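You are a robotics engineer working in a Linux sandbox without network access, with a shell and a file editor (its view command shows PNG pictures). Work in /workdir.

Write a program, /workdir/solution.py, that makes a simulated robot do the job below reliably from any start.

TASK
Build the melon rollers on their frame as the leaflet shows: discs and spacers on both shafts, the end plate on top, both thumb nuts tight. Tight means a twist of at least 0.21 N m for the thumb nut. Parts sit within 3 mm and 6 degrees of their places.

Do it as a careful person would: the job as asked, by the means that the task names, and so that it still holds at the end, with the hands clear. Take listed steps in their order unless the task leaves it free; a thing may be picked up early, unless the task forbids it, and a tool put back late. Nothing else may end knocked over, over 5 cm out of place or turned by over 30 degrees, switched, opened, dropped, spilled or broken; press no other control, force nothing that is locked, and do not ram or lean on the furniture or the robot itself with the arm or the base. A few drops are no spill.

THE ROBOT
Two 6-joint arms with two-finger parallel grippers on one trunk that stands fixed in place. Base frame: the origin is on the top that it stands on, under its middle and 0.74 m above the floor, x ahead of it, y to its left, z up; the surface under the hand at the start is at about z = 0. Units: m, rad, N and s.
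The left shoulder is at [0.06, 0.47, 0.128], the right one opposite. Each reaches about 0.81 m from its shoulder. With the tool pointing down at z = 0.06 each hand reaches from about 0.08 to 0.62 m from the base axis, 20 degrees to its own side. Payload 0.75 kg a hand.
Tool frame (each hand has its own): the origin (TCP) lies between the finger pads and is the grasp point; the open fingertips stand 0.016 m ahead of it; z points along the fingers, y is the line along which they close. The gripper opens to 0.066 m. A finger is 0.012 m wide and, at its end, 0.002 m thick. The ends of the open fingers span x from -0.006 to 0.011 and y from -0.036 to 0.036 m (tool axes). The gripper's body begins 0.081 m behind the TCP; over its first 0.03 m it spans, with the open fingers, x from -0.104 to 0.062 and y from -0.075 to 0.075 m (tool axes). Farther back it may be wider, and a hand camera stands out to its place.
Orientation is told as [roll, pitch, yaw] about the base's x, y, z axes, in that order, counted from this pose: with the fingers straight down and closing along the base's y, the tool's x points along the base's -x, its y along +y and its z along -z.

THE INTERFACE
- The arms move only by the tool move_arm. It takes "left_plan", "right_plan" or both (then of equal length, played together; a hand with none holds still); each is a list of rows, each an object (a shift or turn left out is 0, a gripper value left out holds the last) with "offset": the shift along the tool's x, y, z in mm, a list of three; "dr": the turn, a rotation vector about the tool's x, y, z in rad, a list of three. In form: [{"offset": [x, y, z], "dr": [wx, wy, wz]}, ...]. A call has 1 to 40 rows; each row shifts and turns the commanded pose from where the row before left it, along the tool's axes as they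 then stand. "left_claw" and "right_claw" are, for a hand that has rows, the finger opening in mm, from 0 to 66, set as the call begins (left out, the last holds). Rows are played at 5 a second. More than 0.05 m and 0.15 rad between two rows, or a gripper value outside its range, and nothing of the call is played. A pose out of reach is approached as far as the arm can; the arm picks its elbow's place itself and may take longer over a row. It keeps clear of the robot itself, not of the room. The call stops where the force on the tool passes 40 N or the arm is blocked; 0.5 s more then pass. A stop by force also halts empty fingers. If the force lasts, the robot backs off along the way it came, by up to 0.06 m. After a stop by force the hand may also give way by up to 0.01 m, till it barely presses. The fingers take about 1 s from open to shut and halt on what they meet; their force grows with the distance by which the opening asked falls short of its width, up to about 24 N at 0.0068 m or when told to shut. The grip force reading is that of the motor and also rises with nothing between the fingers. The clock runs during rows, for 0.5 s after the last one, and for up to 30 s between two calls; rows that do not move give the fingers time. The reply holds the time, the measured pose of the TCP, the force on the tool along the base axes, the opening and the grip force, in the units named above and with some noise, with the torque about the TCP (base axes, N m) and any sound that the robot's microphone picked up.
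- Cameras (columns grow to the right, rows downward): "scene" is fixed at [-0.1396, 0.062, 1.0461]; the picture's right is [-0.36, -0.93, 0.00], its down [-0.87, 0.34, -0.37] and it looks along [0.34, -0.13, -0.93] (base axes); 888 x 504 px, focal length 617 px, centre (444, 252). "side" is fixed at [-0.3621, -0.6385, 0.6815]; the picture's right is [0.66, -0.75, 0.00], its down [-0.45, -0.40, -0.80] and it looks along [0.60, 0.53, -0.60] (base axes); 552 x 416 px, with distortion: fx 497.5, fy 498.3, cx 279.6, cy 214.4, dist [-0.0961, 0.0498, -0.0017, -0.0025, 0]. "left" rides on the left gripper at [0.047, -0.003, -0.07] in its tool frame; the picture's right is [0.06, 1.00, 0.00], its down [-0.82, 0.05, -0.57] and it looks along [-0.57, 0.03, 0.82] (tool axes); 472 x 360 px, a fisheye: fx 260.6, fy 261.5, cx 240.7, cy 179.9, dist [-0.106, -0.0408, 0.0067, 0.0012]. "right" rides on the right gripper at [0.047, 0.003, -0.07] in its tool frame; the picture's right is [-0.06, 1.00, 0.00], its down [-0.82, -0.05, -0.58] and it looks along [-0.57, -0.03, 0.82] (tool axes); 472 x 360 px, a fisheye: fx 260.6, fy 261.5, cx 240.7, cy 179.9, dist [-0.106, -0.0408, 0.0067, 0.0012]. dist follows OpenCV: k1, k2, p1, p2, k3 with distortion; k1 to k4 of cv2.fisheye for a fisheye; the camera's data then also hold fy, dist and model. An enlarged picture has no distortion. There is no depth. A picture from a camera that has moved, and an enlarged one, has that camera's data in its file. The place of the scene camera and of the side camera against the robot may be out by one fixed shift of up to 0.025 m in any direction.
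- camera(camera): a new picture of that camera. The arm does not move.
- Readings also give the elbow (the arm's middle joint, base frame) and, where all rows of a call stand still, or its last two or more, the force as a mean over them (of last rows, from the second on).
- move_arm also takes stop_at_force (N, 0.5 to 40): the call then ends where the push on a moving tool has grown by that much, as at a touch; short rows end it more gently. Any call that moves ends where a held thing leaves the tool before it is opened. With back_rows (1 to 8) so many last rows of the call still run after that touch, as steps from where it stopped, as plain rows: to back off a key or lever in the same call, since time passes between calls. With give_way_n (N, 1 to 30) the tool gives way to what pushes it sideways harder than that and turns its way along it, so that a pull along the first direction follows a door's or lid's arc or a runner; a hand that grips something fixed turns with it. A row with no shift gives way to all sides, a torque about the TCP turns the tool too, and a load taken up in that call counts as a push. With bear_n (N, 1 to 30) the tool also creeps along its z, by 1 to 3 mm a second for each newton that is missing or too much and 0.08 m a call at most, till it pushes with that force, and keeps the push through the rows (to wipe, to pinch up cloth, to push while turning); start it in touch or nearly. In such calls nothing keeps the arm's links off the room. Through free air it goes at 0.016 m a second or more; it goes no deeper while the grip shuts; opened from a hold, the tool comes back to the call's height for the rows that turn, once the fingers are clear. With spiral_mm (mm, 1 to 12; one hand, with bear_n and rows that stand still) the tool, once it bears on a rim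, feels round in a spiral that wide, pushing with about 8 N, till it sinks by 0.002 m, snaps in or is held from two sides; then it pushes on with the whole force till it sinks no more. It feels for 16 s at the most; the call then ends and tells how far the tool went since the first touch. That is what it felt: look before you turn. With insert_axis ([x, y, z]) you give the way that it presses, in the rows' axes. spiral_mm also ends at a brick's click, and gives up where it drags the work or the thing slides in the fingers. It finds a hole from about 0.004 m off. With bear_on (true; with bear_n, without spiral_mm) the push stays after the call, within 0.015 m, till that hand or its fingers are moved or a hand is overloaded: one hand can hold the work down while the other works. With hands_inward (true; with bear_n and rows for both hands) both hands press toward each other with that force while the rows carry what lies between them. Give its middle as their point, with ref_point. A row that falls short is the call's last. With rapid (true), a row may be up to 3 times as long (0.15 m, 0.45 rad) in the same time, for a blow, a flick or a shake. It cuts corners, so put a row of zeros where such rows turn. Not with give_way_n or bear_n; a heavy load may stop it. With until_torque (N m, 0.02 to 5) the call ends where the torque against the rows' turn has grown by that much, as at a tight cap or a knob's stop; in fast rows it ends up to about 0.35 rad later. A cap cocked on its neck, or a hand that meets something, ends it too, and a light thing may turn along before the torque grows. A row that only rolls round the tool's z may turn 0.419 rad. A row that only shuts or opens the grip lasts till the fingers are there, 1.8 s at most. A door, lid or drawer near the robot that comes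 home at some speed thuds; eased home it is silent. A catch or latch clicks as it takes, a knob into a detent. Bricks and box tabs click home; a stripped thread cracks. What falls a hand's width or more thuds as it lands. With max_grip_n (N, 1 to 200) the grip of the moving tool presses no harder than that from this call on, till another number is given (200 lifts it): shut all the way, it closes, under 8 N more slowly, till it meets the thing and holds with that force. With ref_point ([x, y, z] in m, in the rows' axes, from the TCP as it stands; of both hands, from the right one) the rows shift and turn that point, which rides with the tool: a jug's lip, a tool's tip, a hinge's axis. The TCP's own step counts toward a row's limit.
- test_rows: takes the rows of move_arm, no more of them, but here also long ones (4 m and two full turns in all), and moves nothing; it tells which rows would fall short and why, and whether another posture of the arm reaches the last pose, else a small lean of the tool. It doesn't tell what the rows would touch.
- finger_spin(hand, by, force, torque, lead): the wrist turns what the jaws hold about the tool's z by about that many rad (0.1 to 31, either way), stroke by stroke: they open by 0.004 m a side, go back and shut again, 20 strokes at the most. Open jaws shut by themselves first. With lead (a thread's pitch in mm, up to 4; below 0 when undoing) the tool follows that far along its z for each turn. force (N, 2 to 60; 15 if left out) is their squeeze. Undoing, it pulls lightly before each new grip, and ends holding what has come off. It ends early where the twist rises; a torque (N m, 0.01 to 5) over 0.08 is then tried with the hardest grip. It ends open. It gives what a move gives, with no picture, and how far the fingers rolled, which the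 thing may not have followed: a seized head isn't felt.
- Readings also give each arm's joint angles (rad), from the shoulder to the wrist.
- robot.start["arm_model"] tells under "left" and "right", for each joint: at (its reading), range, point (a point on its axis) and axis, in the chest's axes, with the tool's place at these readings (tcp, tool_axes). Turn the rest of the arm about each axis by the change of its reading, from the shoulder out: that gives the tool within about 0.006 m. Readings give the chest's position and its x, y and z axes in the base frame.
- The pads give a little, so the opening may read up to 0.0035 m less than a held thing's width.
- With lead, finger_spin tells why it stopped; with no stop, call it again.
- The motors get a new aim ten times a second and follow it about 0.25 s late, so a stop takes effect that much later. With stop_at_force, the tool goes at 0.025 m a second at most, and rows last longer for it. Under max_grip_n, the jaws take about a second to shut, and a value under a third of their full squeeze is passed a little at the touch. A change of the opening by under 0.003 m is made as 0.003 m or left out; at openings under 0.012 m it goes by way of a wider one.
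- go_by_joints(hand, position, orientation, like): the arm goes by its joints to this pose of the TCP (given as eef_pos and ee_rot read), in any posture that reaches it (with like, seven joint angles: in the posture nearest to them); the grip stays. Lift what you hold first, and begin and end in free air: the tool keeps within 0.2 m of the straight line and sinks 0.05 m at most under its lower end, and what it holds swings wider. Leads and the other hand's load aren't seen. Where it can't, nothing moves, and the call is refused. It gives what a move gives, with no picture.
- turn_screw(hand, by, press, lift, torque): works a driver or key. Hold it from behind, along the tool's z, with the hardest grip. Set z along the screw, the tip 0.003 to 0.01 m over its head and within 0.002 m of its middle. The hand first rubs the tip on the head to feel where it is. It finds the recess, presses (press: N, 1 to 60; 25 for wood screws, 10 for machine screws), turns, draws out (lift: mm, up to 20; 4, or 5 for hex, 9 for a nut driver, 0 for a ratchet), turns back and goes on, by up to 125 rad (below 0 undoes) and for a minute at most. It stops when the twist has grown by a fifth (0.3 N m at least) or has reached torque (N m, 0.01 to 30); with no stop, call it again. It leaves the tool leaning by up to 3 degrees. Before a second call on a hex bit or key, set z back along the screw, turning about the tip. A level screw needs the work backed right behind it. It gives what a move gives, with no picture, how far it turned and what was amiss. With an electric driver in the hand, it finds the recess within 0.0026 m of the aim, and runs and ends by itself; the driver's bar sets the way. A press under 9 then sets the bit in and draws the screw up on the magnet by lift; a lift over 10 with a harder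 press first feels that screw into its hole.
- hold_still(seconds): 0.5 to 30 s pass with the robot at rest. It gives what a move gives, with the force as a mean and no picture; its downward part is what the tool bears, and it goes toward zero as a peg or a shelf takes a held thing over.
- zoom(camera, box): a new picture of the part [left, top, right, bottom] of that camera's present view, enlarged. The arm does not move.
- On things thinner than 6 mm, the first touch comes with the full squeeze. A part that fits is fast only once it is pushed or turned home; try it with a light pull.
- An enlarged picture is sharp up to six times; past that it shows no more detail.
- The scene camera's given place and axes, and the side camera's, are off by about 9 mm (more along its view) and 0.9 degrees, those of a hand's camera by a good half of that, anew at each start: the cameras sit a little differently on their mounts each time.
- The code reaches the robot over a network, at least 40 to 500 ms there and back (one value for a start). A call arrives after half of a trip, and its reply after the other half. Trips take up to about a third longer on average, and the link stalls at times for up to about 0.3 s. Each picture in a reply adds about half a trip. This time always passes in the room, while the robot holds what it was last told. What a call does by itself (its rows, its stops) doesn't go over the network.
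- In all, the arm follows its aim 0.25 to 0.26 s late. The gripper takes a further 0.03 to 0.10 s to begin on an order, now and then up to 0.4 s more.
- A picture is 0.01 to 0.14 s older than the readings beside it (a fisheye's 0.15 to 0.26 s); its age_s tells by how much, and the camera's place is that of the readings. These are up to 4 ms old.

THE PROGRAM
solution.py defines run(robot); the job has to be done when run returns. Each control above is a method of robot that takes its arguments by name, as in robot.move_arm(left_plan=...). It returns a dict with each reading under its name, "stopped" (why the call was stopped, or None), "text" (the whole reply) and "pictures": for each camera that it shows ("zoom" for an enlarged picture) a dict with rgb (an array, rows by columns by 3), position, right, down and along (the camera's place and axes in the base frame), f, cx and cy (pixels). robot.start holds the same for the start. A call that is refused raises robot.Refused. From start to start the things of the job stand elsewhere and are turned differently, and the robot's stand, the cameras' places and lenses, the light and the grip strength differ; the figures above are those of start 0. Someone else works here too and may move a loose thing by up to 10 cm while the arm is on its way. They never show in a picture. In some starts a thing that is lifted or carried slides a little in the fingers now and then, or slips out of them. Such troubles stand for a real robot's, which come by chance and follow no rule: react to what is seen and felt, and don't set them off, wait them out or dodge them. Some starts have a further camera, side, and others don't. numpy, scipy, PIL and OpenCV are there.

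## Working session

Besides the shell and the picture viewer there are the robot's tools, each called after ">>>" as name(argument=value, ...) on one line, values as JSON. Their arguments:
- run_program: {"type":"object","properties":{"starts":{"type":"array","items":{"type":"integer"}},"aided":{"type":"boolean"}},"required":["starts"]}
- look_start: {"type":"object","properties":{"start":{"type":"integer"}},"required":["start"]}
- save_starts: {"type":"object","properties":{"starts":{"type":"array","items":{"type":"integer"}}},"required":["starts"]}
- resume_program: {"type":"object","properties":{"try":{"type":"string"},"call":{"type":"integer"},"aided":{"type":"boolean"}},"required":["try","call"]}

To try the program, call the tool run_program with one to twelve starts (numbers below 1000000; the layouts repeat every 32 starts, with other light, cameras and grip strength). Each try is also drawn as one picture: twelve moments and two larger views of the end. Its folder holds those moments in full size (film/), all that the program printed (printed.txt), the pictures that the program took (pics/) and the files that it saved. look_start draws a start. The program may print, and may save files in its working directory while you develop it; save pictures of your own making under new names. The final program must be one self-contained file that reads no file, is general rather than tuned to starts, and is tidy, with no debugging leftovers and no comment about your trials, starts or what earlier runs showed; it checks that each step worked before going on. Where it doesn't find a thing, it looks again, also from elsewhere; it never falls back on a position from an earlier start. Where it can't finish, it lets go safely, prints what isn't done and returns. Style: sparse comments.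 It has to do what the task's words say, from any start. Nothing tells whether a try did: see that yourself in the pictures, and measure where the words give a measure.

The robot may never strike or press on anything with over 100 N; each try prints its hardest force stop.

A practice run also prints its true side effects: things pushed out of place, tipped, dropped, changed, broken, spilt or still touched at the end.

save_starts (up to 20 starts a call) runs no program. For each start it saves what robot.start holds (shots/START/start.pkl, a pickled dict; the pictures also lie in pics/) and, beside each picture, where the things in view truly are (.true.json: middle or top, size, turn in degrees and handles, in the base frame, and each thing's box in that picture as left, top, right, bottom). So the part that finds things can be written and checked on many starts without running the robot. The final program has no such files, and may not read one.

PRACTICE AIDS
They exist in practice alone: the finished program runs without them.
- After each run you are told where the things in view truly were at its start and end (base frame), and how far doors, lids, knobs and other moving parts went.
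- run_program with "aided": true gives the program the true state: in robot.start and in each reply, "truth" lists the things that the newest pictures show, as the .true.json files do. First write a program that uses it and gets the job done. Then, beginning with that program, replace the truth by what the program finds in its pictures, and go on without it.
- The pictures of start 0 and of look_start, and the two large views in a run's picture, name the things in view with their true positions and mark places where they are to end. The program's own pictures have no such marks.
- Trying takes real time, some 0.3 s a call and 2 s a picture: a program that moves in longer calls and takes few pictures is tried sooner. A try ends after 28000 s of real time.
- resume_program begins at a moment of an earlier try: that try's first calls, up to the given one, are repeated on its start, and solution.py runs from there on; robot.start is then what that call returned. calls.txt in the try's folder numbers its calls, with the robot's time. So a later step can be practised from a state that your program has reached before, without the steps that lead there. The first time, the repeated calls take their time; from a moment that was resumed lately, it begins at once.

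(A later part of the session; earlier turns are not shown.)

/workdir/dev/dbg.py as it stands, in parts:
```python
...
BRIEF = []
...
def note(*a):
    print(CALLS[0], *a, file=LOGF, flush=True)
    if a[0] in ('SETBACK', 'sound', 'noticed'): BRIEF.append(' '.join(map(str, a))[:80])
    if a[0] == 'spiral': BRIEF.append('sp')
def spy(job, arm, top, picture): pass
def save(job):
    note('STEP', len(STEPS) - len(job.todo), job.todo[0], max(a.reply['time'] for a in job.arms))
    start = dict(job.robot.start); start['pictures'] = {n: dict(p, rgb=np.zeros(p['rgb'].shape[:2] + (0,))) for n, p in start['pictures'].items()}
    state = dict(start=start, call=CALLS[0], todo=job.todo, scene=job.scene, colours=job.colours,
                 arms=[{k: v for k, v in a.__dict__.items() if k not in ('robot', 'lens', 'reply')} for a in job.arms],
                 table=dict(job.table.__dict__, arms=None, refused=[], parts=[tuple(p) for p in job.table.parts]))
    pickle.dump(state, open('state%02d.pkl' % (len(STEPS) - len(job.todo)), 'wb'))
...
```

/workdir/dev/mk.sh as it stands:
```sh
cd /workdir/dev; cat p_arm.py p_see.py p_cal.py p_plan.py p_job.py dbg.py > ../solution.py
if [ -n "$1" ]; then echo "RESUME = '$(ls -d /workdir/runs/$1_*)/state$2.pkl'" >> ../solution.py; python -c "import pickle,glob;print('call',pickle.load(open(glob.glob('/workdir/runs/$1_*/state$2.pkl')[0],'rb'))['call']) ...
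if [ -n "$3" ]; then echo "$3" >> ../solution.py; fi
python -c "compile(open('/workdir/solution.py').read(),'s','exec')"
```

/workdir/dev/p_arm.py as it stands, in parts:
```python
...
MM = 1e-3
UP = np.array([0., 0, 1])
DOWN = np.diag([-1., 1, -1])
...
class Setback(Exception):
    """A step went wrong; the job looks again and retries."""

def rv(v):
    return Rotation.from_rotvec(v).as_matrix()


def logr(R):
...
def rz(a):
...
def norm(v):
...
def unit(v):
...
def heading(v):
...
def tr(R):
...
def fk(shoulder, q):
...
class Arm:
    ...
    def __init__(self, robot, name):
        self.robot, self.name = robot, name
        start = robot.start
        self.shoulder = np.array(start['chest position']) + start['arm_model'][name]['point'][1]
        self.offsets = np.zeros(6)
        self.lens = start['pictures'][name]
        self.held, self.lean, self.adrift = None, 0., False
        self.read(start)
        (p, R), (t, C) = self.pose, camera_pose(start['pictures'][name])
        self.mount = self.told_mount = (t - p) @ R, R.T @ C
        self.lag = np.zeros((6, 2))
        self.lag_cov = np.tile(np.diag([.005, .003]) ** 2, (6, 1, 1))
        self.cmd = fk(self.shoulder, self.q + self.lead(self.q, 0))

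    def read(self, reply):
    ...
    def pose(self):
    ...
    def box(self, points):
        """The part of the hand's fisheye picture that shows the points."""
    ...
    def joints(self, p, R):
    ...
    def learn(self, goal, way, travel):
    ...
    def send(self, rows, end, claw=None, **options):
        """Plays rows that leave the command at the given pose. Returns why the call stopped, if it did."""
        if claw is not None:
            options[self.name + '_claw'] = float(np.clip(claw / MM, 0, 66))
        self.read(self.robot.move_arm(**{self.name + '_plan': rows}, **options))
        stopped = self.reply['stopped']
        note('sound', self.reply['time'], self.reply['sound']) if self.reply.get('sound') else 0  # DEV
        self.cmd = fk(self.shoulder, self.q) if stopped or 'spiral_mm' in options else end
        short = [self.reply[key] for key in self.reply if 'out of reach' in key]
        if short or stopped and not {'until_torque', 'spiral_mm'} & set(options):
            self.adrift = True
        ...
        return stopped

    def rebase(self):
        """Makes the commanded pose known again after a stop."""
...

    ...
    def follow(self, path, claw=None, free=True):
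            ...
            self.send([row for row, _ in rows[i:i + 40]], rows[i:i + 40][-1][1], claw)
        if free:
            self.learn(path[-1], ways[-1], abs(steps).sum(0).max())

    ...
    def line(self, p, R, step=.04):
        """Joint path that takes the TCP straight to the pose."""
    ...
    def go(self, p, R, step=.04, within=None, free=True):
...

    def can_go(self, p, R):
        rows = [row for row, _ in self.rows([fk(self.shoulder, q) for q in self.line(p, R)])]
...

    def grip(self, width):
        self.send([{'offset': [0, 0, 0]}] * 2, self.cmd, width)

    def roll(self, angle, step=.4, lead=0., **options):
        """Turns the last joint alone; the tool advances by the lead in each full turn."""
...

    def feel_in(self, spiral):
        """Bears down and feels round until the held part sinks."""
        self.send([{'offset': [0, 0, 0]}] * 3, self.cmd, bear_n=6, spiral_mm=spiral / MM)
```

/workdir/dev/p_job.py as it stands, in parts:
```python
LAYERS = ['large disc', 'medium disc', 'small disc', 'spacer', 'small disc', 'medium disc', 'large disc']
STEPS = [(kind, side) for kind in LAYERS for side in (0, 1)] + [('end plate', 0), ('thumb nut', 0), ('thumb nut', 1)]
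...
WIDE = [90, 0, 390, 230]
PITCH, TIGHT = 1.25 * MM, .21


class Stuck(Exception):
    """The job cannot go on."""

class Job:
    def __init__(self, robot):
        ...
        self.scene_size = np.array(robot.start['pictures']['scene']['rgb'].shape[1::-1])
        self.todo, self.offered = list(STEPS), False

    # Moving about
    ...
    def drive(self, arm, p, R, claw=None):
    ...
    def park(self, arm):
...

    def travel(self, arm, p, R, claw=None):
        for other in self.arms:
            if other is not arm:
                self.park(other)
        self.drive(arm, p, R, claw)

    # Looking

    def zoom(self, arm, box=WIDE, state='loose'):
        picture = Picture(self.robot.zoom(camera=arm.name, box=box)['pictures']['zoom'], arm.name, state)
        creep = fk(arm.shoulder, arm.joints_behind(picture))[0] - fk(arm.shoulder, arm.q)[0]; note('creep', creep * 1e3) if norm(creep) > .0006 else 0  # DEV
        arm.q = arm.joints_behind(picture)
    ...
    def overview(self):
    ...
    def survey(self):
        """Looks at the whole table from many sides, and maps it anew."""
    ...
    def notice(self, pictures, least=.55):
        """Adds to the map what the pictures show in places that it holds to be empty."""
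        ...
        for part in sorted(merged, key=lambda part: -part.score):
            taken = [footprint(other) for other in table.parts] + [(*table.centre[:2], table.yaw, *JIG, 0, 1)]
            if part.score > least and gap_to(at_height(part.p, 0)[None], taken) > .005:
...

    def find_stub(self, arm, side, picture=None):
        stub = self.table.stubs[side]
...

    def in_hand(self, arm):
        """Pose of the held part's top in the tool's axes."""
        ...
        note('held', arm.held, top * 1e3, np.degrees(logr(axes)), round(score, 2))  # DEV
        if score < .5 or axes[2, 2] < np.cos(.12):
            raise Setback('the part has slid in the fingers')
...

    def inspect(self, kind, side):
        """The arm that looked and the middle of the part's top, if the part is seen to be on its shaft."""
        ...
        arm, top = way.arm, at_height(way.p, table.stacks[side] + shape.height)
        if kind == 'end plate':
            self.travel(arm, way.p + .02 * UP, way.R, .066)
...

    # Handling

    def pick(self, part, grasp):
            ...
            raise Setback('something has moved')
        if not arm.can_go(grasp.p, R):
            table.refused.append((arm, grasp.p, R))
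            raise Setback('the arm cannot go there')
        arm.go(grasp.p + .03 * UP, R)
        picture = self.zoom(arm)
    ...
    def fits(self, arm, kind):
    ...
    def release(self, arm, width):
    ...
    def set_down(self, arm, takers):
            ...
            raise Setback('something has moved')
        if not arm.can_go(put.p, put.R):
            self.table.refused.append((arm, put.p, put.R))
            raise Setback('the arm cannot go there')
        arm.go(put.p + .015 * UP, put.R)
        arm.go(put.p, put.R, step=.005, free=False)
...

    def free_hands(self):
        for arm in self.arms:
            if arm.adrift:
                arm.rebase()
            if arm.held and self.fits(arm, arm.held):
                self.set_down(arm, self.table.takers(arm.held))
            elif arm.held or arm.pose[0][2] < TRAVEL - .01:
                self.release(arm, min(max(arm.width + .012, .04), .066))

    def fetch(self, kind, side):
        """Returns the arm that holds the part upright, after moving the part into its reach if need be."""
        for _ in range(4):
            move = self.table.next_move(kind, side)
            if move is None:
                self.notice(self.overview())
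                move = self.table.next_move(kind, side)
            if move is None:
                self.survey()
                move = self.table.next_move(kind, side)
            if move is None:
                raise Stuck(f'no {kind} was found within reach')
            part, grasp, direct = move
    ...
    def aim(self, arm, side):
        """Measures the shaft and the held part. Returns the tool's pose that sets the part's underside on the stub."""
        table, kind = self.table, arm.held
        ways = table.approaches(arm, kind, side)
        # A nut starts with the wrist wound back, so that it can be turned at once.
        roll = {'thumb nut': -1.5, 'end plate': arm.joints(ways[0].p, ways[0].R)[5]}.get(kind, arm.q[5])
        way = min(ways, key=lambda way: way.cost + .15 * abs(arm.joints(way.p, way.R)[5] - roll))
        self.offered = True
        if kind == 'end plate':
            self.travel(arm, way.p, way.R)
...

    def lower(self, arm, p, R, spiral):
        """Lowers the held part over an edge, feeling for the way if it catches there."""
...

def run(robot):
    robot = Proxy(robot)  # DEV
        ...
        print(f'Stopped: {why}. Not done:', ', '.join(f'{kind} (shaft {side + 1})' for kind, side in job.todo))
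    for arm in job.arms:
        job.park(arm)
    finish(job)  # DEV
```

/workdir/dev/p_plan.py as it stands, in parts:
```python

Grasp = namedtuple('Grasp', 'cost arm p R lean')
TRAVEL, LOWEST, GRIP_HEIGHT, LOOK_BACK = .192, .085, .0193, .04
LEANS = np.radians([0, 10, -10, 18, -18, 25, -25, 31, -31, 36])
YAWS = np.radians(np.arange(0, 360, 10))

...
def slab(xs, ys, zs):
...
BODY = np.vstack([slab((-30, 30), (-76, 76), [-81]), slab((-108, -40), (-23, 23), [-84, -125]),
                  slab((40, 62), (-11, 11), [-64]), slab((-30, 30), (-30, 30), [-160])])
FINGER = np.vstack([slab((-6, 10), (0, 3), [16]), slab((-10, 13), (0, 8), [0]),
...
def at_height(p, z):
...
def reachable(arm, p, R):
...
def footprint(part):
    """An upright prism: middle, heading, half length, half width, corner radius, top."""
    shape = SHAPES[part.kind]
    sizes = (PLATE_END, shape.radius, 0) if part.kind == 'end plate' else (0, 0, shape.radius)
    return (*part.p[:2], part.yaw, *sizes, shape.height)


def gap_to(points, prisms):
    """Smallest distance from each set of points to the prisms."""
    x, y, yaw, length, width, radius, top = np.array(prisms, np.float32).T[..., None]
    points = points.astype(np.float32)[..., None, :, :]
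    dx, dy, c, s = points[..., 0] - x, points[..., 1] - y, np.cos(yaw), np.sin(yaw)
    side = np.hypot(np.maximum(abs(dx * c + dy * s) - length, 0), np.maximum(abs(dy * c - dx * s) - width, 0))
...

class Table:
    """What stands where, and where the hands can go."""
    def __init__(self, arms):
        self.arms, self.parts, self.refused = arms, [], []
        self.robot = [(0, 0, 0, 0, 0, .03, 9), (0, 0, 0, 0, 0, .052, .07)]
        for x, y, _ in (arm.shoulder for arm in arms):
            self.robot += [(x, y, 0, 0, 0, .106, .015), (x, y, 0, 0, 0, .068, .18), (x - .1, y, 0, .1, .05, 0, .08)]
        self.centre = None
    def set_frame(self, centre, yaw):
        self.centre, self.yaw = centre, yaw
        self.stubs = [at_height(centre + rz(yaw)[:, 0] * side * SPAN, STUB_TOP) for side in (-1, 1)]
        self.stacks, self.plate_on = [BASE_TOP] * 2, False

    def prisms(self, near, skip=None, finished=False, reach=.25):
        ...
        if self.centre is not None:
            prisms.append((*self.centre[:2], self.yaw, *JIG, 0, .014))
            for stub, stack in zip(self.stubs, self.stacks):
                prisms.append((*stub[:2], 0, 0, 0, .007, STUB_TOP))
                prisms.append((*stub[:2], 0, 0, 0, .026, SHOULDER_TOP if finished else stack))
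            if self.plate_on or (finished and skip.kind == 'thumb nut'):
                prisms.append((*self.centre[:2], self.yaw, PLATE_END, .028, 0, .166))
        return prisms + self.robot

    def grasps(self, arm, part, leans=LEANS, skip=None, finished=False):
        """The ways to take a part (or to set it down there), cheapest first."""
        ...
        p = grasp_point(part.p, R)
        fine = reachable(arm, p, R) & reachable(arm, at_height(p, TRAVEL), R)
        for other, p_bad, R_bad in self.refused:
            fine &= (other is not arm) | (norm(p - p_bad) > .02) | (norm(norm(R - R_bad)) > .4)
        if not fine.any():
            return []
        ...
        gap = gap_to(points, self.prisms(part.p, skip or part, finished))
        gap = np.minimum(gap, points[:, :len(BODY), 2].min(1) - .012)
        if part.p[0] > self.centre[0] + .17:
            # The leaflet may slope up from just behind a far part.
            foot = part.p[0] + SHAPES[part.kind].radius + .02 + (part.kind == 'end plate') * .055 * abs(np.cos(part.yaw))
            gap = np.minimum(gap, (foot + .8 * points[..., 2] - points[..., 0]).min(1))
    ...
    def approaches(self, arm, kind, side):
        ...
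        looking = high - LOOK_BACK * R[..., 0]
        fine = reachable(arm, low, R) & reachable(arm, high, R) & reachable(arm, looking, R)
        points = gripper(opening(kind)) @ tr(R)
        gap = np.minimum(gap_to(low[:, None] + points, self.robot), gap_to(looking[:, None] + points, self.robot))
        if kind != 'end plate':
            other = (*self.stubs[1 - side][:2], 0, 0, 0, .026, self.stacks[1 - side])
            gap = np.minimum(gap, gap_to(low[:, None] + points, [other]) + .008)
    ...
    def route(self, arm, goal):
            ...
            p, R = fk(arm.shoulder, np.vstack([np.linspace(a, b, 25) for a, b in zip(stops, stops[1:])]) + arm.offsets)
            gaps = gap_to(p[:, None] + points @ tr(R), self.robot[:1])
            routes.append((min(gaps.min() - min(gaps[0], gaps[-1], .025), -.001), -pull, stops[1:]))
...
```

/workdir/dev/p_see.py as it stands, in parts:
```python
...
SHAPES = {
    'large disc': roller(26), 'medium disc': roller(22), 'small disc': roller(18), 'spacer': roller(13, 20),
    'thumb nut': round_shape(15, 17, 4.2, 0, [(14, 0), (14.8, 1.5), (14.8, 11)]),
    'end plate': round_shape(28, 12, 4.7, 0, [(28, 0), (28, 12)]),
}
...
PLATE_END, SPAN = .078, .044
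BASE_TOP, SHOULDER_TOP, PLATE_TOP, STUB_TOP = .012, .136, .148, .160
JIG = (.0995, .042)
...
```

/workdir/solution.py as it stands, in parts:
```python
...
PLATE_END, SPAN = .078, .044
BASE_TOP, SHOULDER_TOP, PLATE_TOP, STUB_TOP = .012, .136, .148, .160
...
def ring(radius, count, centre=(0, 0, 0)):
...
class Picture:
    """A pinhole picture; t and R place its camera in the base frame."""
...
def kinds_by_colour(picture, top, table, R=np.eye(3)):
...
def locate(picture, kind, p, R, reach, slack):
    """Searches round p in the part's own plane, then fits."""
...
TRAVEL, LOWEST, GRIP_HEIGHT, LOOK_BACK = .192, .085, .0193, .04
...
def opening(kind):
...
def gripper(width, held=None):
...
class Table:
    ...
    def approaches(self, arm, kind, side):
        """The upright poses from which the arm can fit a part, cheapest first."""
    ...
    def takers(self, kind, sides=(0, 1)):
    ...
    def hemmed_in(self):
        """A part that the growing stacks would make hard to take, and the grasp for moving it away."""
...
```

View /workdir/start0/pics/000_side.png

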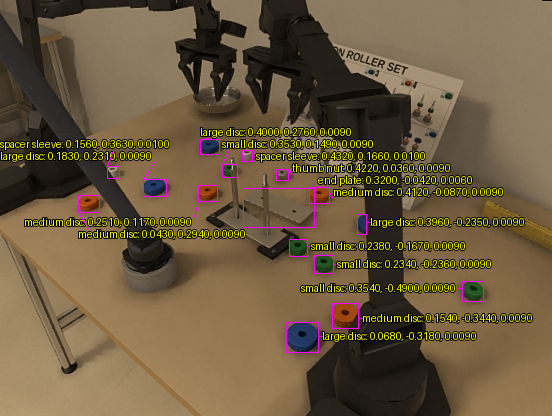

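```bash
cd /workdir; cp -r dev dev_v1; python - <<'E'
s=open('dev/p_plan.py').read()
def rep(a,b,n=1):
    global s
    assert s.count(a)>=1,a
    s=s.replace(a,b)
rep("""Grasp = namedtuple('Grasp', 'cost arm p R lean')
""","""Grasp = namedtuple('Grasp', 'cost arm p R lean')
Prism = namedtuple('Prism', 'x y top radius yaw length width slant', defaults=[0] * 5)
POST = Prism(.024, 0, 9, .024, slant=.313)
""")
rep("slab((40, 62), (-11, 11), [-64]), slab((-30, 30), (-30, 30), [-160])])","slab((40, 62), (-11, 11), [-64]), slab((-30, 30), (-30, 30), [-160, -220])])")
rep('''    """An upright prism: middle, heading, half length, half width, corner radius, top."""
    shape = SHAPES[part.kind]
    sizes = (PLATE_END, shape.radius, 0) if part.kind == 'end plate' else (0, 0, shape.radius)
    return (*part.p[:2], part.yaw, *sizes, shape.height)
''','''    shape = SHAPES[part.kind]
    if part.kind == 'end plate':
        return Prism(*part.p[:2], shape.height, 0, part.yaw, PLATE_END, shape.radius)
    return Prism(*part.p[:2], shape.height, shape.radius)
''')
rep("x, y, yaw, length, width, radius, top = np","x, y, top, radius, yaw, length, width, slant = np")
rep("dx, dy, c, s = points[..., 0] - x, points","dx, dy, c, s = points[..., 0] + slant * points[..., 2] - x, points")
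rep('''class Table:''','''def post_gap(arm, p, points):
    """Gap to the robot's post while the hand comes in from its shoulder's side and goes down to p."""
    high, inward = at_height(p, TRAVEL), unit(at_height(arm.shoulder - p, 0))
    stops = [p, (p + high) / 2] + [high + pull * inward for pull in np.arange(0, .17, .04)]
    return np.min([gap_to(stop[:, None] + points, [POST]) for stop in stops], 0)


class Table:''')
rep("""        self.robot = [(0, 0, 0, 0, 0, .03, 9), (0, 0, 0, 0, 0, .052, .07)]
""","""        self.robot = [POST, Prism(0, 0, .07, .054)]
""")
rep("[(x, y, 0, 0, 0, .106, .015), (x, y, 0, 0, 0, .068, .18), (x - .1, y, 0, .1, .05, 0, .08)]","[Prism(x, y, .015, .106), Prism(x, y, .18, .068), Prism(x - .1, y, .08, 0, 0, .1, .05)]")
rep("""        self.centre, self.yaw = centre, yaw
""","""        self.centre, self.yaw = centre, yaw
        self.jig = Prism(*centre[:2], .014, 0, yaw, *JIG)
""")
rep("""            prisms.append((*self.centre[:2], self.yaw, *JIG, 0, .014))
""","""            prisms.append(self.jig)
""")
rep("""                prisms.append((*stub[:2], 0, 0, 0, .007, STUB_TOP))
                prisms.append((*stub[:2], 0, 0, 0, .026, SHOULDER_TOP if finished else stack))
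""","""                prisms += [Prism(*stub[:2], STUB_TOP, .007), Prism(*stub[:2], SHOULDER_TOP if finished else stack, .026)]
""")
rep("prisms.append((*self.centre[:2], self.yaw, PLATE_END, .028, 0, .166))","prisms.append(Prism(*self.centre[:2], .166, 0, self.yaw, PLATE_END, .028))")
rep("""        fine = reachable(arm, p, R) & reachable(arm, at_height(p, TRAVEL), R)
        for other, p_bad, R_bad in self.refused:
            fine &= (other is not arm) | (norm(p - p_bad) > .02) | (norm(norm(R - R_bad)) > .4)
""","""        fine = self.allowed(arm, p, R)
""")
rep("""    def grasps(self""","""    def allowed(self, arm, p, R):
        fine = reachable(arm, p, R) & reachable(arm, at_height(p, TRAVEL), R)
        for other, p_bad, R_bad in self.refused:
            fine &= (other is not arm) | (norm((p - p_bad)[:, :2]) > .045) | (norm(norm(R - R_bad)) > .4)
        return fine

    def grasps(self""")
rep("""        gap = np.minimum(gap, points[:, :len(BODY), 2].min(1) - .012)
""","""        gap = np.minimum(gap, points[:, :len(BODY), 2].min(1) - .012)
        if part.p[0] < .13:
            gap = np.minimum(gap, post_gap(arm, p, points - p[:, None]))
""")
rep("fine = reachable(arm, low, R) & reachable(arm, high, R) & reachable(arm, looking, R)","fine = self.allowed(arm, low, R) & reachable(arm, looking, R)")
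rep("""        gap = np.minimum(gap_to(low[:, None] + points, self.robot), gap_to(looking[:, None] + points, self.robot))
""","""        gap = np.minimum(post_gap(arm, low, points), post_gap(arm, looking, points))
""")
rep("other = (*self.stubs[1 - side][:2], 0, 0, 0, .026, self.stacks[1 - side])","other = Prism(*self.stubs[1 - side][:2], self.stacks[1 - side], .026)")
rep("self.robot[:1])","[POST])")
open('dev/p_plan.py','w').write(s)
E
cat tmp/t12.py
```

```text
exec(open('/workdir/dev/env.py').read())
class Fake: pass
O=pickle.load(open('tmp/layouts.pkl','rb'))
fix={4:(.175,0),7:(.225,-.05),8:(.125,-.05),11:(.275,0),12:(.225,.05),27:(.275,0)}
ORDER=['large disc','medium disc','small disc','spacer','small disc','medium disc','large disc']
for st in (map(int,sys.argv[1:]) if sys.argv[1:] else range(32)):
    r=Fake(); r.start=pickle.load(open(f'shots/{st}/start.pkl','rb')); arms=[Arm(r,'left'),Arm(r,'right')]
    (c,yaw),parts=O[st]; c=np.r_[fix[st],.012] if st in fix else c; c=np.r_[np.round(c[0]/.025)*.025,np.round(c[1]/.05)*.05,.012]
    T=Table(arms); T.set_frame(c,np.pi/2); T.parts=[Part(*p) for p in parts]; t0=time.time()
    out=[]
    def move(part,g,takers,tag):
        cost,put,spot=T.spot_for(part,g.arm,g.lean,takers); T.parts=[p for p in T.parts if p is not part]+[spot]
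        out.append(f'{tag}{part.kind[:3]}{g.arm.name[0].upper()}{np.degrees(g.lean):.0f}({g.cost:.1f},{cost:.1f})')
    for i in range(8):
        h=T.hemmed_in()
        if not h: break
        move(*h,T.takers(h[0].kind),'H:')
    for kind,sides in [(k,(0,1)) for k in ORDER]+[('end plate',(0,)),('thumb nut',(0,1))]:
        for side in sides:
            for i in range(5):
                m=T.next_move(kind,side)
                if not m: out.append('NONE '+kind+str(sum(p.kind==kind for p in T.parts))); break
                part,g,direct=m
                if direct:
                    T.parts=[p for p in T.parts if p is not part]; a=T.approaches(g.arm,kind,side)[0]
                    if g.cost>2 or a.cost>1.5: out.append(f'd:{kind[:3]}({g.cost:.1f},{a.cost:.1f})')
                    break
                move(part,g,T.takers(kind,[side]),'')
            else: out.append('LOOP')
            if kind=='end plate': T.plate_on=True; T.stacks=[.148]*2
            elif kind!='thumb nut': T.stacks[side]+=SHAPES[kind].height
    print(st,c[:2].round(3).tolist(),' '.join(out),'%.0fs'%(time.time()-t0),flush=True)
```

```bash
cd /workdir; python - <<'E'
def rep(a,b):
    global s
    assert s.count(a)==1,(s.count(a),a)
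    s=s.replace(a,b)
def between(a,b,new):
    global s
    i=s.index(a); j=s.index(b,i); s=s[:i]+new+s[j:]
s=open('dev/p_arm.py').read()
rep('''def rv(v):''','''class Barred(Setback):
    """The robot would not take the hand there."""


def rv(v):''')
rep("self.held, self.lean, self.adrift = None, 0., False","self.held, self.lean, self.adrift, self.creeping = None, 0., False, False")
between("        self.cmd = fk(self.shoulder, self.q) if stopped or","    def rebase",'''        self.cmd, self.creeping = fk(self.shoulder, self.q) if stopped else end, True
        if any('out of reach' in key for key in self.reply):
            self.adrift = True
            raise Barred('the hand fell short')
        if stopped and not ('until_torque' in options and 'torque grew' in stopped):
            self.adrift = 'now the measured' not in stopped
            raise Setback(stopped)
        return stopped

    def settle(self):
        if self.creeping:
            self.read(self.robot.hold_still(seconds=.5))
            self.creeping = False

''')
rep('''        if free:
            self.learn(''','''        if free and abs(path[-1] - self.q).max() > .08:
            self.adrift = True
            raise Setback('the hand did not arrive')
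        if free:
            self.learn(''')
between("    def can_go","    def grip",'''    def check(self, p, R):
        rows = [row for row, _ in self.rows([fk(self.shoulder, q) for q in self.line(p, R)])]
        if self.name + ' hand would fall short' in self.robot.test_rows(**{self.name + '_plan': rows}):
            raise Barred('the hand would fall short')

''')
i=s.index("\n    def feel_in"); s=s[:i]
open('dev/p_arm.py','w').write(s)

s=open('dev/p_job.py').read()
rep("PITCH, TIGHT = 1.25 * MM, .21\n","""PITCH, TIGHT = 1.25 * MM, .21
NUT_TOP = PLATE_TOP + SHAPES['thumb nut'].height
""")
between("    def travel","    # Looking",'''    def travel(self, arm, p, R, claw=None):
        for other in self.arms:
            if other is not arm:
                self.park(other)
        self.goal = arm, p, R
        self.drive(arm, p, R, claw)

''')
rep("        self.todo, self.offered = list(STEPS), False\n","        self.todo, self.offered, self.goal = list(STEPS), False, None\n")
rep('''state='loose'):
        picture = Picture(self.robot.zoom(camera=arm.name''','''state='loose'):
        arm.settle()
        picture = Picture(self.robot.zoom(camera=arm.name''')
rep("[(*table.centre[:2], table.yaw, *JIG, 0, 1)]","[table.jig]")
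between("    def find_stub","    def in_hand",'''    def find_stub(self, arm, side):
        stub = self.table.stubs[side]
        kind, foot = ('stub in plate', PLATE_TOP) if self.table.plate_on else ('stub', SHOULDER_TOP)
        for reach in (7 * MM, 20 * MM):
            view = np.vstack([ring(reach + .007, 8, at_height(stub, z))[0] for z in (STUB_TOP, foot)])
            picture = self.zoom(arm, arm.box(view))
            p, _, score = locate(picture, kind, stub, np.eye(3), reach, [2 * MM, 2 * MM, MM, .003, .003, .003])
            note('stub', side, (p - stub) * 1e3, round(score, 2))  # DEV
            if score > .4:
                self.table.stubs[side] = at_height(p, STUB_TOP)
                return self.table.stubs[side]
        raise Setback('the shaft was not found')

    def measure_span(self, arm):
        """Finds both stubs from the pose in which the plate will be set on."""
        table = self.table
        way = table.approaches(arm, 'end plate', 0)[0]
        self.travel(arm, way.p, way.R, .066)
        stubs = [self.find_stub(arm, side) for side in (0, 1)]
        near = int((stubs[1] - stubs[0]) @ way.R[:, 0] > 0)
        table.stubs[1 - near] = stubs[near] + 2 * SPAN * unit(stubs[1 - near] - stubs[near])

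''')
rep("if score < .5 or axes[2, 2]","if score < .42 or axes[2, 2]")
between("    def inspect","    # Handling",'''    def look_at(self, way, kind, side):
        """The middle of the part's top, if it is seen to be on its shaft."""
        table, arm, shape = self.table, way.arm, SHAPES[kind]
        top = at_height(way.p, table.stacks[side] + shape.height)
        if kind == 'end plate':
            self.travel(arm, way.p + .02 * UP, way.R, .066)
            picture, top = self.zoom(arm), at_height(top, PLATE_TOP)
        elif kind == 'thumb nut':
            self.travel(arm, way.p + .008 * UP, way.R, .044)
            top = at_height(top, NUT_TOP + .004)
            picture = self.zoom(arm, arm.box(ring(.028, 8, top)[0]))
        else:
            self.travel(arm, way.p - .7 * LOOK_BACK * way.R[:, 0], way.R)
            picture = self.zoom(arm, arm.box(ring(shape.radius + .008, 8, top)[0]), 'stacked')
        slack = [2 * MM, 2 * MM, 4 * MM, .02, .02, .02]
        p, axes, score = max((locate(picture, kind, top + z * UP, rz(table.yaw), 4 * MM, slack)
                              for z in (-4 * MM, 0, 4 * MM)), key=lambda fit: fit[2])
        kinds = kinds_by_colour(picture, p, self.colours[arm.name]) + ['end plate']
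        note('seated', kind, side, (p - top) * 1e3, np.degrees(logr(rz(-table.yaw) @ axes)), round(score, 2), kinds[:-1])  # DEV
        return p if score > .4 and norm(p - top) < 8 * MM and kind in kinds else None

    def inspect(self, kind, side):
        """Looks for the part on its shaft, from up to three sides. Returns the arm that saw it and its top."""
        ways = [way for arm in self.arms for way in self.table.approaches(arm, kind, side)]
        for _ in range(3):
            if ways:
                way = min(ways, key=lambda way: way.cost + abs(way.arm.joints(way.p, way.R) - way.arm.q).sum())
                top = self.look_at(way, kind, side)
                if top is not None:
                    return way.arm, top
                ways = [other for other in ways if np.linalg.norm(other.R - way.R) > 1.8]
        return None

''')
rep('''        if not arm.can_go(grasp.p, R):
            table.refused.append((arm, grasp.p, R))
            raise Setback('the arm cannot go there')
''','''        arm.check(grasp.p, R)
''')
rep('''        if not arm.can_go(put.p, put.R):
            self.table.refused.append((arm, put.p, put.R))
            raise Setback('the arm cannot go there')
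''','''        arm.check(put.p, put.R)
''')
between("    def free_hands","    def fetch",'''    def free_hands(self):
        for arm in self.arms:
            if arm.adrift:
                arm.rebase()
            lost = arm.held and not self.fits(arm, arm.held)
            if arm.held and not lost:
                self.set_down(arm, self.table.takers(arm.held))
            elif lost or arm.pose[0][2] < TRAVEL - .01:
                self.release(arm, min(max(arm.width + .012, .04), .066))
            if lost:
                self.notice([self.zoom(arm)] + self.overview())

    def clear_frame(self):
        for _ in range(4):
            move = self.table.hemmed_in()
            if move is None:
                return
            self.pick(*move)
            self.free_hands()

''')
rep('''        self.offered = True
        if kind == 'end plate':''','''        if kind == 'end plate':''')
rep('''        ways = table.approaches(arm, kind, side)
''','''        ways = table.approaches(arm, kind, side)
        if not ways:
            raise Setback('this arm cannot reach the shaft')
''')
rep('''        way = table.approaches(arm, 'end plate', 0)[0]''','''        way = table.approaches(arm, 'end plate', 0)[0]''')
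between("    def lower","def run(",'''    def lower(self, arm, edge, R, sink):
        """Lowers the held part past an edge. Where it catches, it is lifted and tried a little to the side."""
        caught = edge[2]
        for p in [edge, edge, *ring(1.3 * MM, 3, edge)[0], *(edge - ring(1.3 * MM, 3)[0]), edge]:
            arm.go(at_height(p, caught + .006), R, step=.005, within=.5 * MM)
            arm.go(p - .010 * UP, R, step=.004, free=False)
            note('lower', (p - edge) * 1e3, (arm.pose[0] - edge) * 1e3, arm.force)  # DEV
            if arm.pose[0][2] < caught - .6 * sink:
                return p
            caught = max(caught, arm.pose[0][2])
        raise Caught('the part did not go on')

    def thread(self, arm, side, touch, R):
        kind = arm.held
        shoulder, seat = (touch[2] - STUB_TOP + z for z in (SHOULDER_TOP, self.table.stacks[side]))
        p = self.lower(arm, touch, R, .01)
        p = self.lower(arm, at_height(p, shoulder), R, .01)
        arm.held = None
        arm.go(at_height(p, max(LOWEST, seat + .002)), R, step=.008, free=False)
        note('down', (arm.pose[0] - at_height(p, max(LOWEST, seat + .002))) * 1e3, arm.force)  # DEV
        self.release(arm, opening(kind))

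    def cap(self, arm, side, touch, R):
        p = self.lower(arm, touch, R, .01)
        arm.held = None
        arm.go(p + (SHOULDER_TOP - STUB_TOP - .002) * UP, R, step=.004, free=False)
        note('down', (arm.pose[0] - at_height(p, touch[2] - STUB_TOP + SHOULDER_TOP)) * 1e3, arm.force)  # DEV
        self.release(arm, .066)

    def start_nut(self, arm, side, touch, R):
        self.lower(arm, touch, R, .0048)
        arm.held = None
        arm.roll(min(1.5, self.stroke_range(arm, touch)[1] - arm.q[5]), .3, PITCH)
        self.release(arm, .044)

    def offer(self, arm, side):
        fit = {'end plate': self.cap, 'thumb nut': self.start_nut}.get(arm.held, self.thread)
        for _ in range(2):
            touch, R = self.aim(arm, side)
            self.offered = True
            try:
                return fit(arm, side, touch, R)
            except Caught:
                self.offered = False
        raise Setback('the part did not go on')

    def stroke_range(self, arm, p):
        """The longest stretch of wrist angles in which the hand turns clear of the robot."""
        q = np.tile(arm.joints(p, DOWN), (57, 1))
        q[:, 5] = np.linspace(-2.8, 2.8, len(q))
        p, R = fk(arm.shoulder, q + arm.offsets)
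        runs, _ = ndi.label(gap_to(p[:, None] + gripper(.044) @ tr(R), [POST]) > .015)
        return q[runs == np.bincount(runs[runs > 0]).argmax(), 5][[0, -1]]

    def tighten(self, arm, top):
        """Runs the nut down in long strokes until it bears, then twists it until the wrist reads it tight."""
        low, high = self.stroke_range(arm, top)
        height, drag, firm = top[2], [.05], 0

        def turn(start, angle, step, **options):
            arm.grip(.044)
            arm.roll(start - arm.q[5])
            p = at_height(top, max(height, NUT_TOP) + .002)
            if norm((arm.pose[0] - p) * [1, 1, .4]) > .6 * MM:
                arm.go(p, rz(heading(arm.pose[1] @ DOWN[0])) @ DOWN, step=.01, within=.6 * MM)
            arm.grip(0)
            if not self.fits(arm, 'thumb nut'):
                raise Setback('the nut is not on its shaft')
            before = arm.q[5]
            stopped = arm.roll(angle, step, **options)
            note('turn', round(arm.q[5] - before, 3), round((height - NUT_TOP) * 1e3, 1), (arm.pose[0] - p) * 1e3, arm.width, arm.reply[arm.name + '_ft_torque'][2], arm.force, bool(stopped))  # DEV
            return stopped, arm.q[5] - before, arm.reply[arm.name + '_ft_torque'][2]

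        while firm < 2:
            if height < NUT_TOP - .008:
                raise Setback('the nut does not draw tight')
            stopped, angle, twist = turn(low, high - low, .4 if height > NUT_TOP + .003 else .2,
                                         lead=PITCH, until_torque=.15)
            height -= PITCH * max(angle, 2) / (2 * np.pi)
            if not stopped and twist < .15:
                drag.append(twist)
                continue
            firm = sum(turn((low + high) / 2, .3, .1)[2] - np.median(drag) > TIGHT + .05 for _ in range(3))
        self.release(arm, .044)

    def is_on(self, kind, side):
        """Checks the part that was offered; a nut is tightened as well."""
        seen = self.inspect(kind, side)
        if seen and kind == 'thumb nut':
            self.tighten(*seen)
            seen = self.inspect(kind, side)
            if not seen or seen[1][2] > NUT_TOP + .003:
                raise Setback('the nut is not down on the plate')
        return bool(seen)

    def add(self, kind, side):
        table, self.offered = self.table, False
        for _ in range(14):
            try:
                self.free_hands()
                if table.centre is None:
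                    self.survey()
                if self.offered and self.is_on(kind, side):
                    table.plate_on |= kind == 'end plate'
                    table.stacks[side] += SHAPES[kind].height * (kind in LAYERS)
                    return
                self.offered = False
                self.clear_frame()
                self.offer(self.fetch(kind, side), side)
            except (Setback, self.robot.Refused) as setback:
                note('SETBACK', max(a.reply['time'] for a in self.arms), str(setback)[:150])  # DEV
                if isinstance(setback, Barred) and self.goal:
                    table.refused.append(self.goal)
                trouble = setback
        raise Stuck(f'the {kind} would not go on')

    def build(self):
        while self.todo:
            save(self)  # DEV
            self.add(*self.todo[0])
            self.todo.pop(0)

    def withdraw(self):
        for _ in range(3):
            try:
                self.free_hands()
                for arm in self.arms:
                    self.park(arm)
                return
            except (Setback, Stuck, self.robot.Refused):
                continue


''')
rep("                trouble = setback\n","")
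rep('''class Stuck(''','''class Caught(Setback):
    """The held part rests on an edge."""


class Stuck(''')
rep('''    for arm in job.arms:
        job.park(arm)
''','''    finally:
        job.withdraw()
''')
open('dev/p_job.py','w').write(s)
s=open('dev/dbg.py').read()
s=s.replace("    if a[0] == 'spiral': BRIEF.append('sp')\n","")
s=s.replace("def spy(job, arm, top, picture): pass\n","")
s=s.replace("def save(job):\n","def save(job):\n    if job.scene is None: return\n")
open('dev/dbg.py','w').write(s)
E
bash dev/mk.sh; python -m pyflakes solution.py 2>/dev/null | head; for i in 0 1 2 3; do (python tmp/t12.py $(seq $i 4 31) > tmp/o$i.txt 2>&1 &) ; done; sleep 100; nproc; cat tmp/o?.txt | sort -n | cut -c1-220
```

```text
2
0 [0.225, -0.05] H:endR0(1.0,0.0) spaL0(0.0,0.1) smaR31(3.0,0.9) thuL18(0.3,0.6) 9s
1 [0.225, -0.05] spaL0(0.0,0.1) smaR-18(0.5,0.4) endL0(0.1,0.5) d:thu(3.0,0.0) thuR25(0.4,0.7) 11s
2 [0.225, 0.1] smaR0(0.0,0.0) smaR0(0.0,0.0) medR0(0.0,0.0) medR0(0.0,0.0) larR0(0.0,0.0) thuR0(0.0,0.1) 25s
3 [0.225, -0.05] H:smaR-10(2.5,0.3) spaL0(0.0,0.1) smaR-10(0.2,0.3) endR18(0.5,0.3) thuR-18(0.4,0.5) 6s
4 [0.175, 0.0] NONE thumb nut0 2s
5 [0.175, -0.0] spaR25(0.7,0.5) smaR10(0.2,0.2) endR18(1.6,0.5) 4s
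6 [0.175, -0.05] medR-10(0.2,0.3) thuR-18(0.8,0.5) 3s
7 [0.225, -0.05] smaL-10(0.7,0.5) endR18(0.6,0.6) 3s
8 [0.125, -0.05] spaL10(0.2,0.9) medL-31(0.9,0.8) endL36(1.1,0.9) 10s
9 [0.225, 0.0] d:sma(2.2,0.0) spaL-10(0.2,1.0) smaR10(0.3,0.3) endL18(0.4,0.5) thuL0(0.0,0.5) NONE thumb nut0 14s
10 [0.225, 0.1] smaL-10(0.6,0.2) smaR0(0.0,0.1) smaR0(0.0,0.1) medR0(0.1,0.1) medR10(0.2,0.4) larR0(0.0,0.0) larR0(0.0,0.0) endL10(0.6,0.2) NONE thumb nut0 5s
11 [0.275, 0.0] H:smaL0(1.2,0.0) smaR0(0.0,0.0) spaL0(0.1,0.0) smaR0(0.1,0.0) thuL-18(0.9,0.6) 6s
12 [0.225, 0.05] d:spa(3.3,0.0) smaR-10(0.5,0.7) medL-18(1.0,0.7) larL25(0.5,0.7) thuR10(0.2,0.2) 4s
13 [0.275, -0.1] spaL0(0.0,0.0) medL0(0.0,0.0) larL0(0.0,0.0) larL0(0.0,0.0) thuL0(0.0,0.0) 4s
14 [0.275, 0.05] smaR0(0.0,0.0) smaL36(0.7,1.0) larL-18(1.7,0.4) 3s
15 [0.275, 0.0] spaR10(0.2,0.2) thuR-10(0.5,0.2) 3s
16 [0.275, 0.0] spaL31(0.6,0.6) smaR0(0.0,0.3) endL25(0.7,0.5) 7s
17 [0.275, -0.1] spaR18(0.6,0.4) spaL0(0.0,0.0) smaR18(0.3,0.4) medL25(0.5,0.4) medL0(0.0,0.0) larL0(0.0,0.0) larL10(0.2,0.2) thuL0(0.0,0.0) 5s
18 [0.275, 0.0] spaL0(0.0,0.0) smaR10(0.5,0.2) medR0(0.1,0.0) endL18(0.6,0.5) 5s
19 [0.275, 0.0] spaL0(0.0,0.0) smaR0(0.0,0.0) larL0(0.0,0.0) larL-18(1.4,0.4) endR31(1.0,1.0) 5s
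20 [0.275, -0.0] spaL0(0.0,0.0) smaR0(0.1,0.0) medR31(0.6,0.9) medL25(0.5,0.5) endL18(1.0,0.4) 3s
21 [0.275, 0.05] H:endL10(2.7,0.2) smaL10(0.2,0.2) smaL25(0.4,0.5) thuL-10(0.4,0.5) NONE thumb nut0 4s
22 [0.175, 0.05] smaR0(0.0,0.7) endR0(0.3,0.7) thuR25(0.6,0.6) 8s
23 [0.225, 0.05] smaR0(0.0,0.2) endR18(0.6,0.4) 9s
24 [0.225, 0.0] spaL0(0.0,0.5) endR25(0.6,0.8) thuL-18(0.8,0.5) 7s
25 [0.275, 0.0] spaL0(0.0,0.0) medL25(0.5,0.5) thuL0(0.0,0.0) NONE thumb nut0 3s
26 [0.275, 0.0] spaL0(0.0,0.0) smaR0(0.0,0.0) medL25(0.5,0.5) endR18(0.6,0.4) thuL0(0.1,0.0) 2s
27 [0.275, 0.0] spaL0(0.0,0.0) smaR25(0.5,0.5) d:med(3.5,0.0) endL25(0.7,0.5) thuL0(0.0,0.0) NONE thumb nut0 3s
28 [0.225, -0.05] spaL0(0.0,0.1) endR10(0.3,0.2) 4s
29 [0.275, 0.1] spaL31(1.5,0.9) smaL31(0.6,0.9) smaR31(0.5,0.6) medR0(0.0,0.0) medR0(0.0,0.0) larR0(0.0,0.0) larR0(0.0,0.0) thuR25(0.5,0.5) 3s
30 [0.275, 0.0] spaL0(0.0,0.0) smaR0(0.0,0.0) endR36(1.1,0.8) thuL10(0.2,0.2) NONE thumb nut0 1s
31 [0.225, -0.05] spaL0(0.0,0.1) d:med(2.1,0.1) endR10(0.4,0.2) thuL0(0.0,0.4) NONE thumb nut0 7s
```

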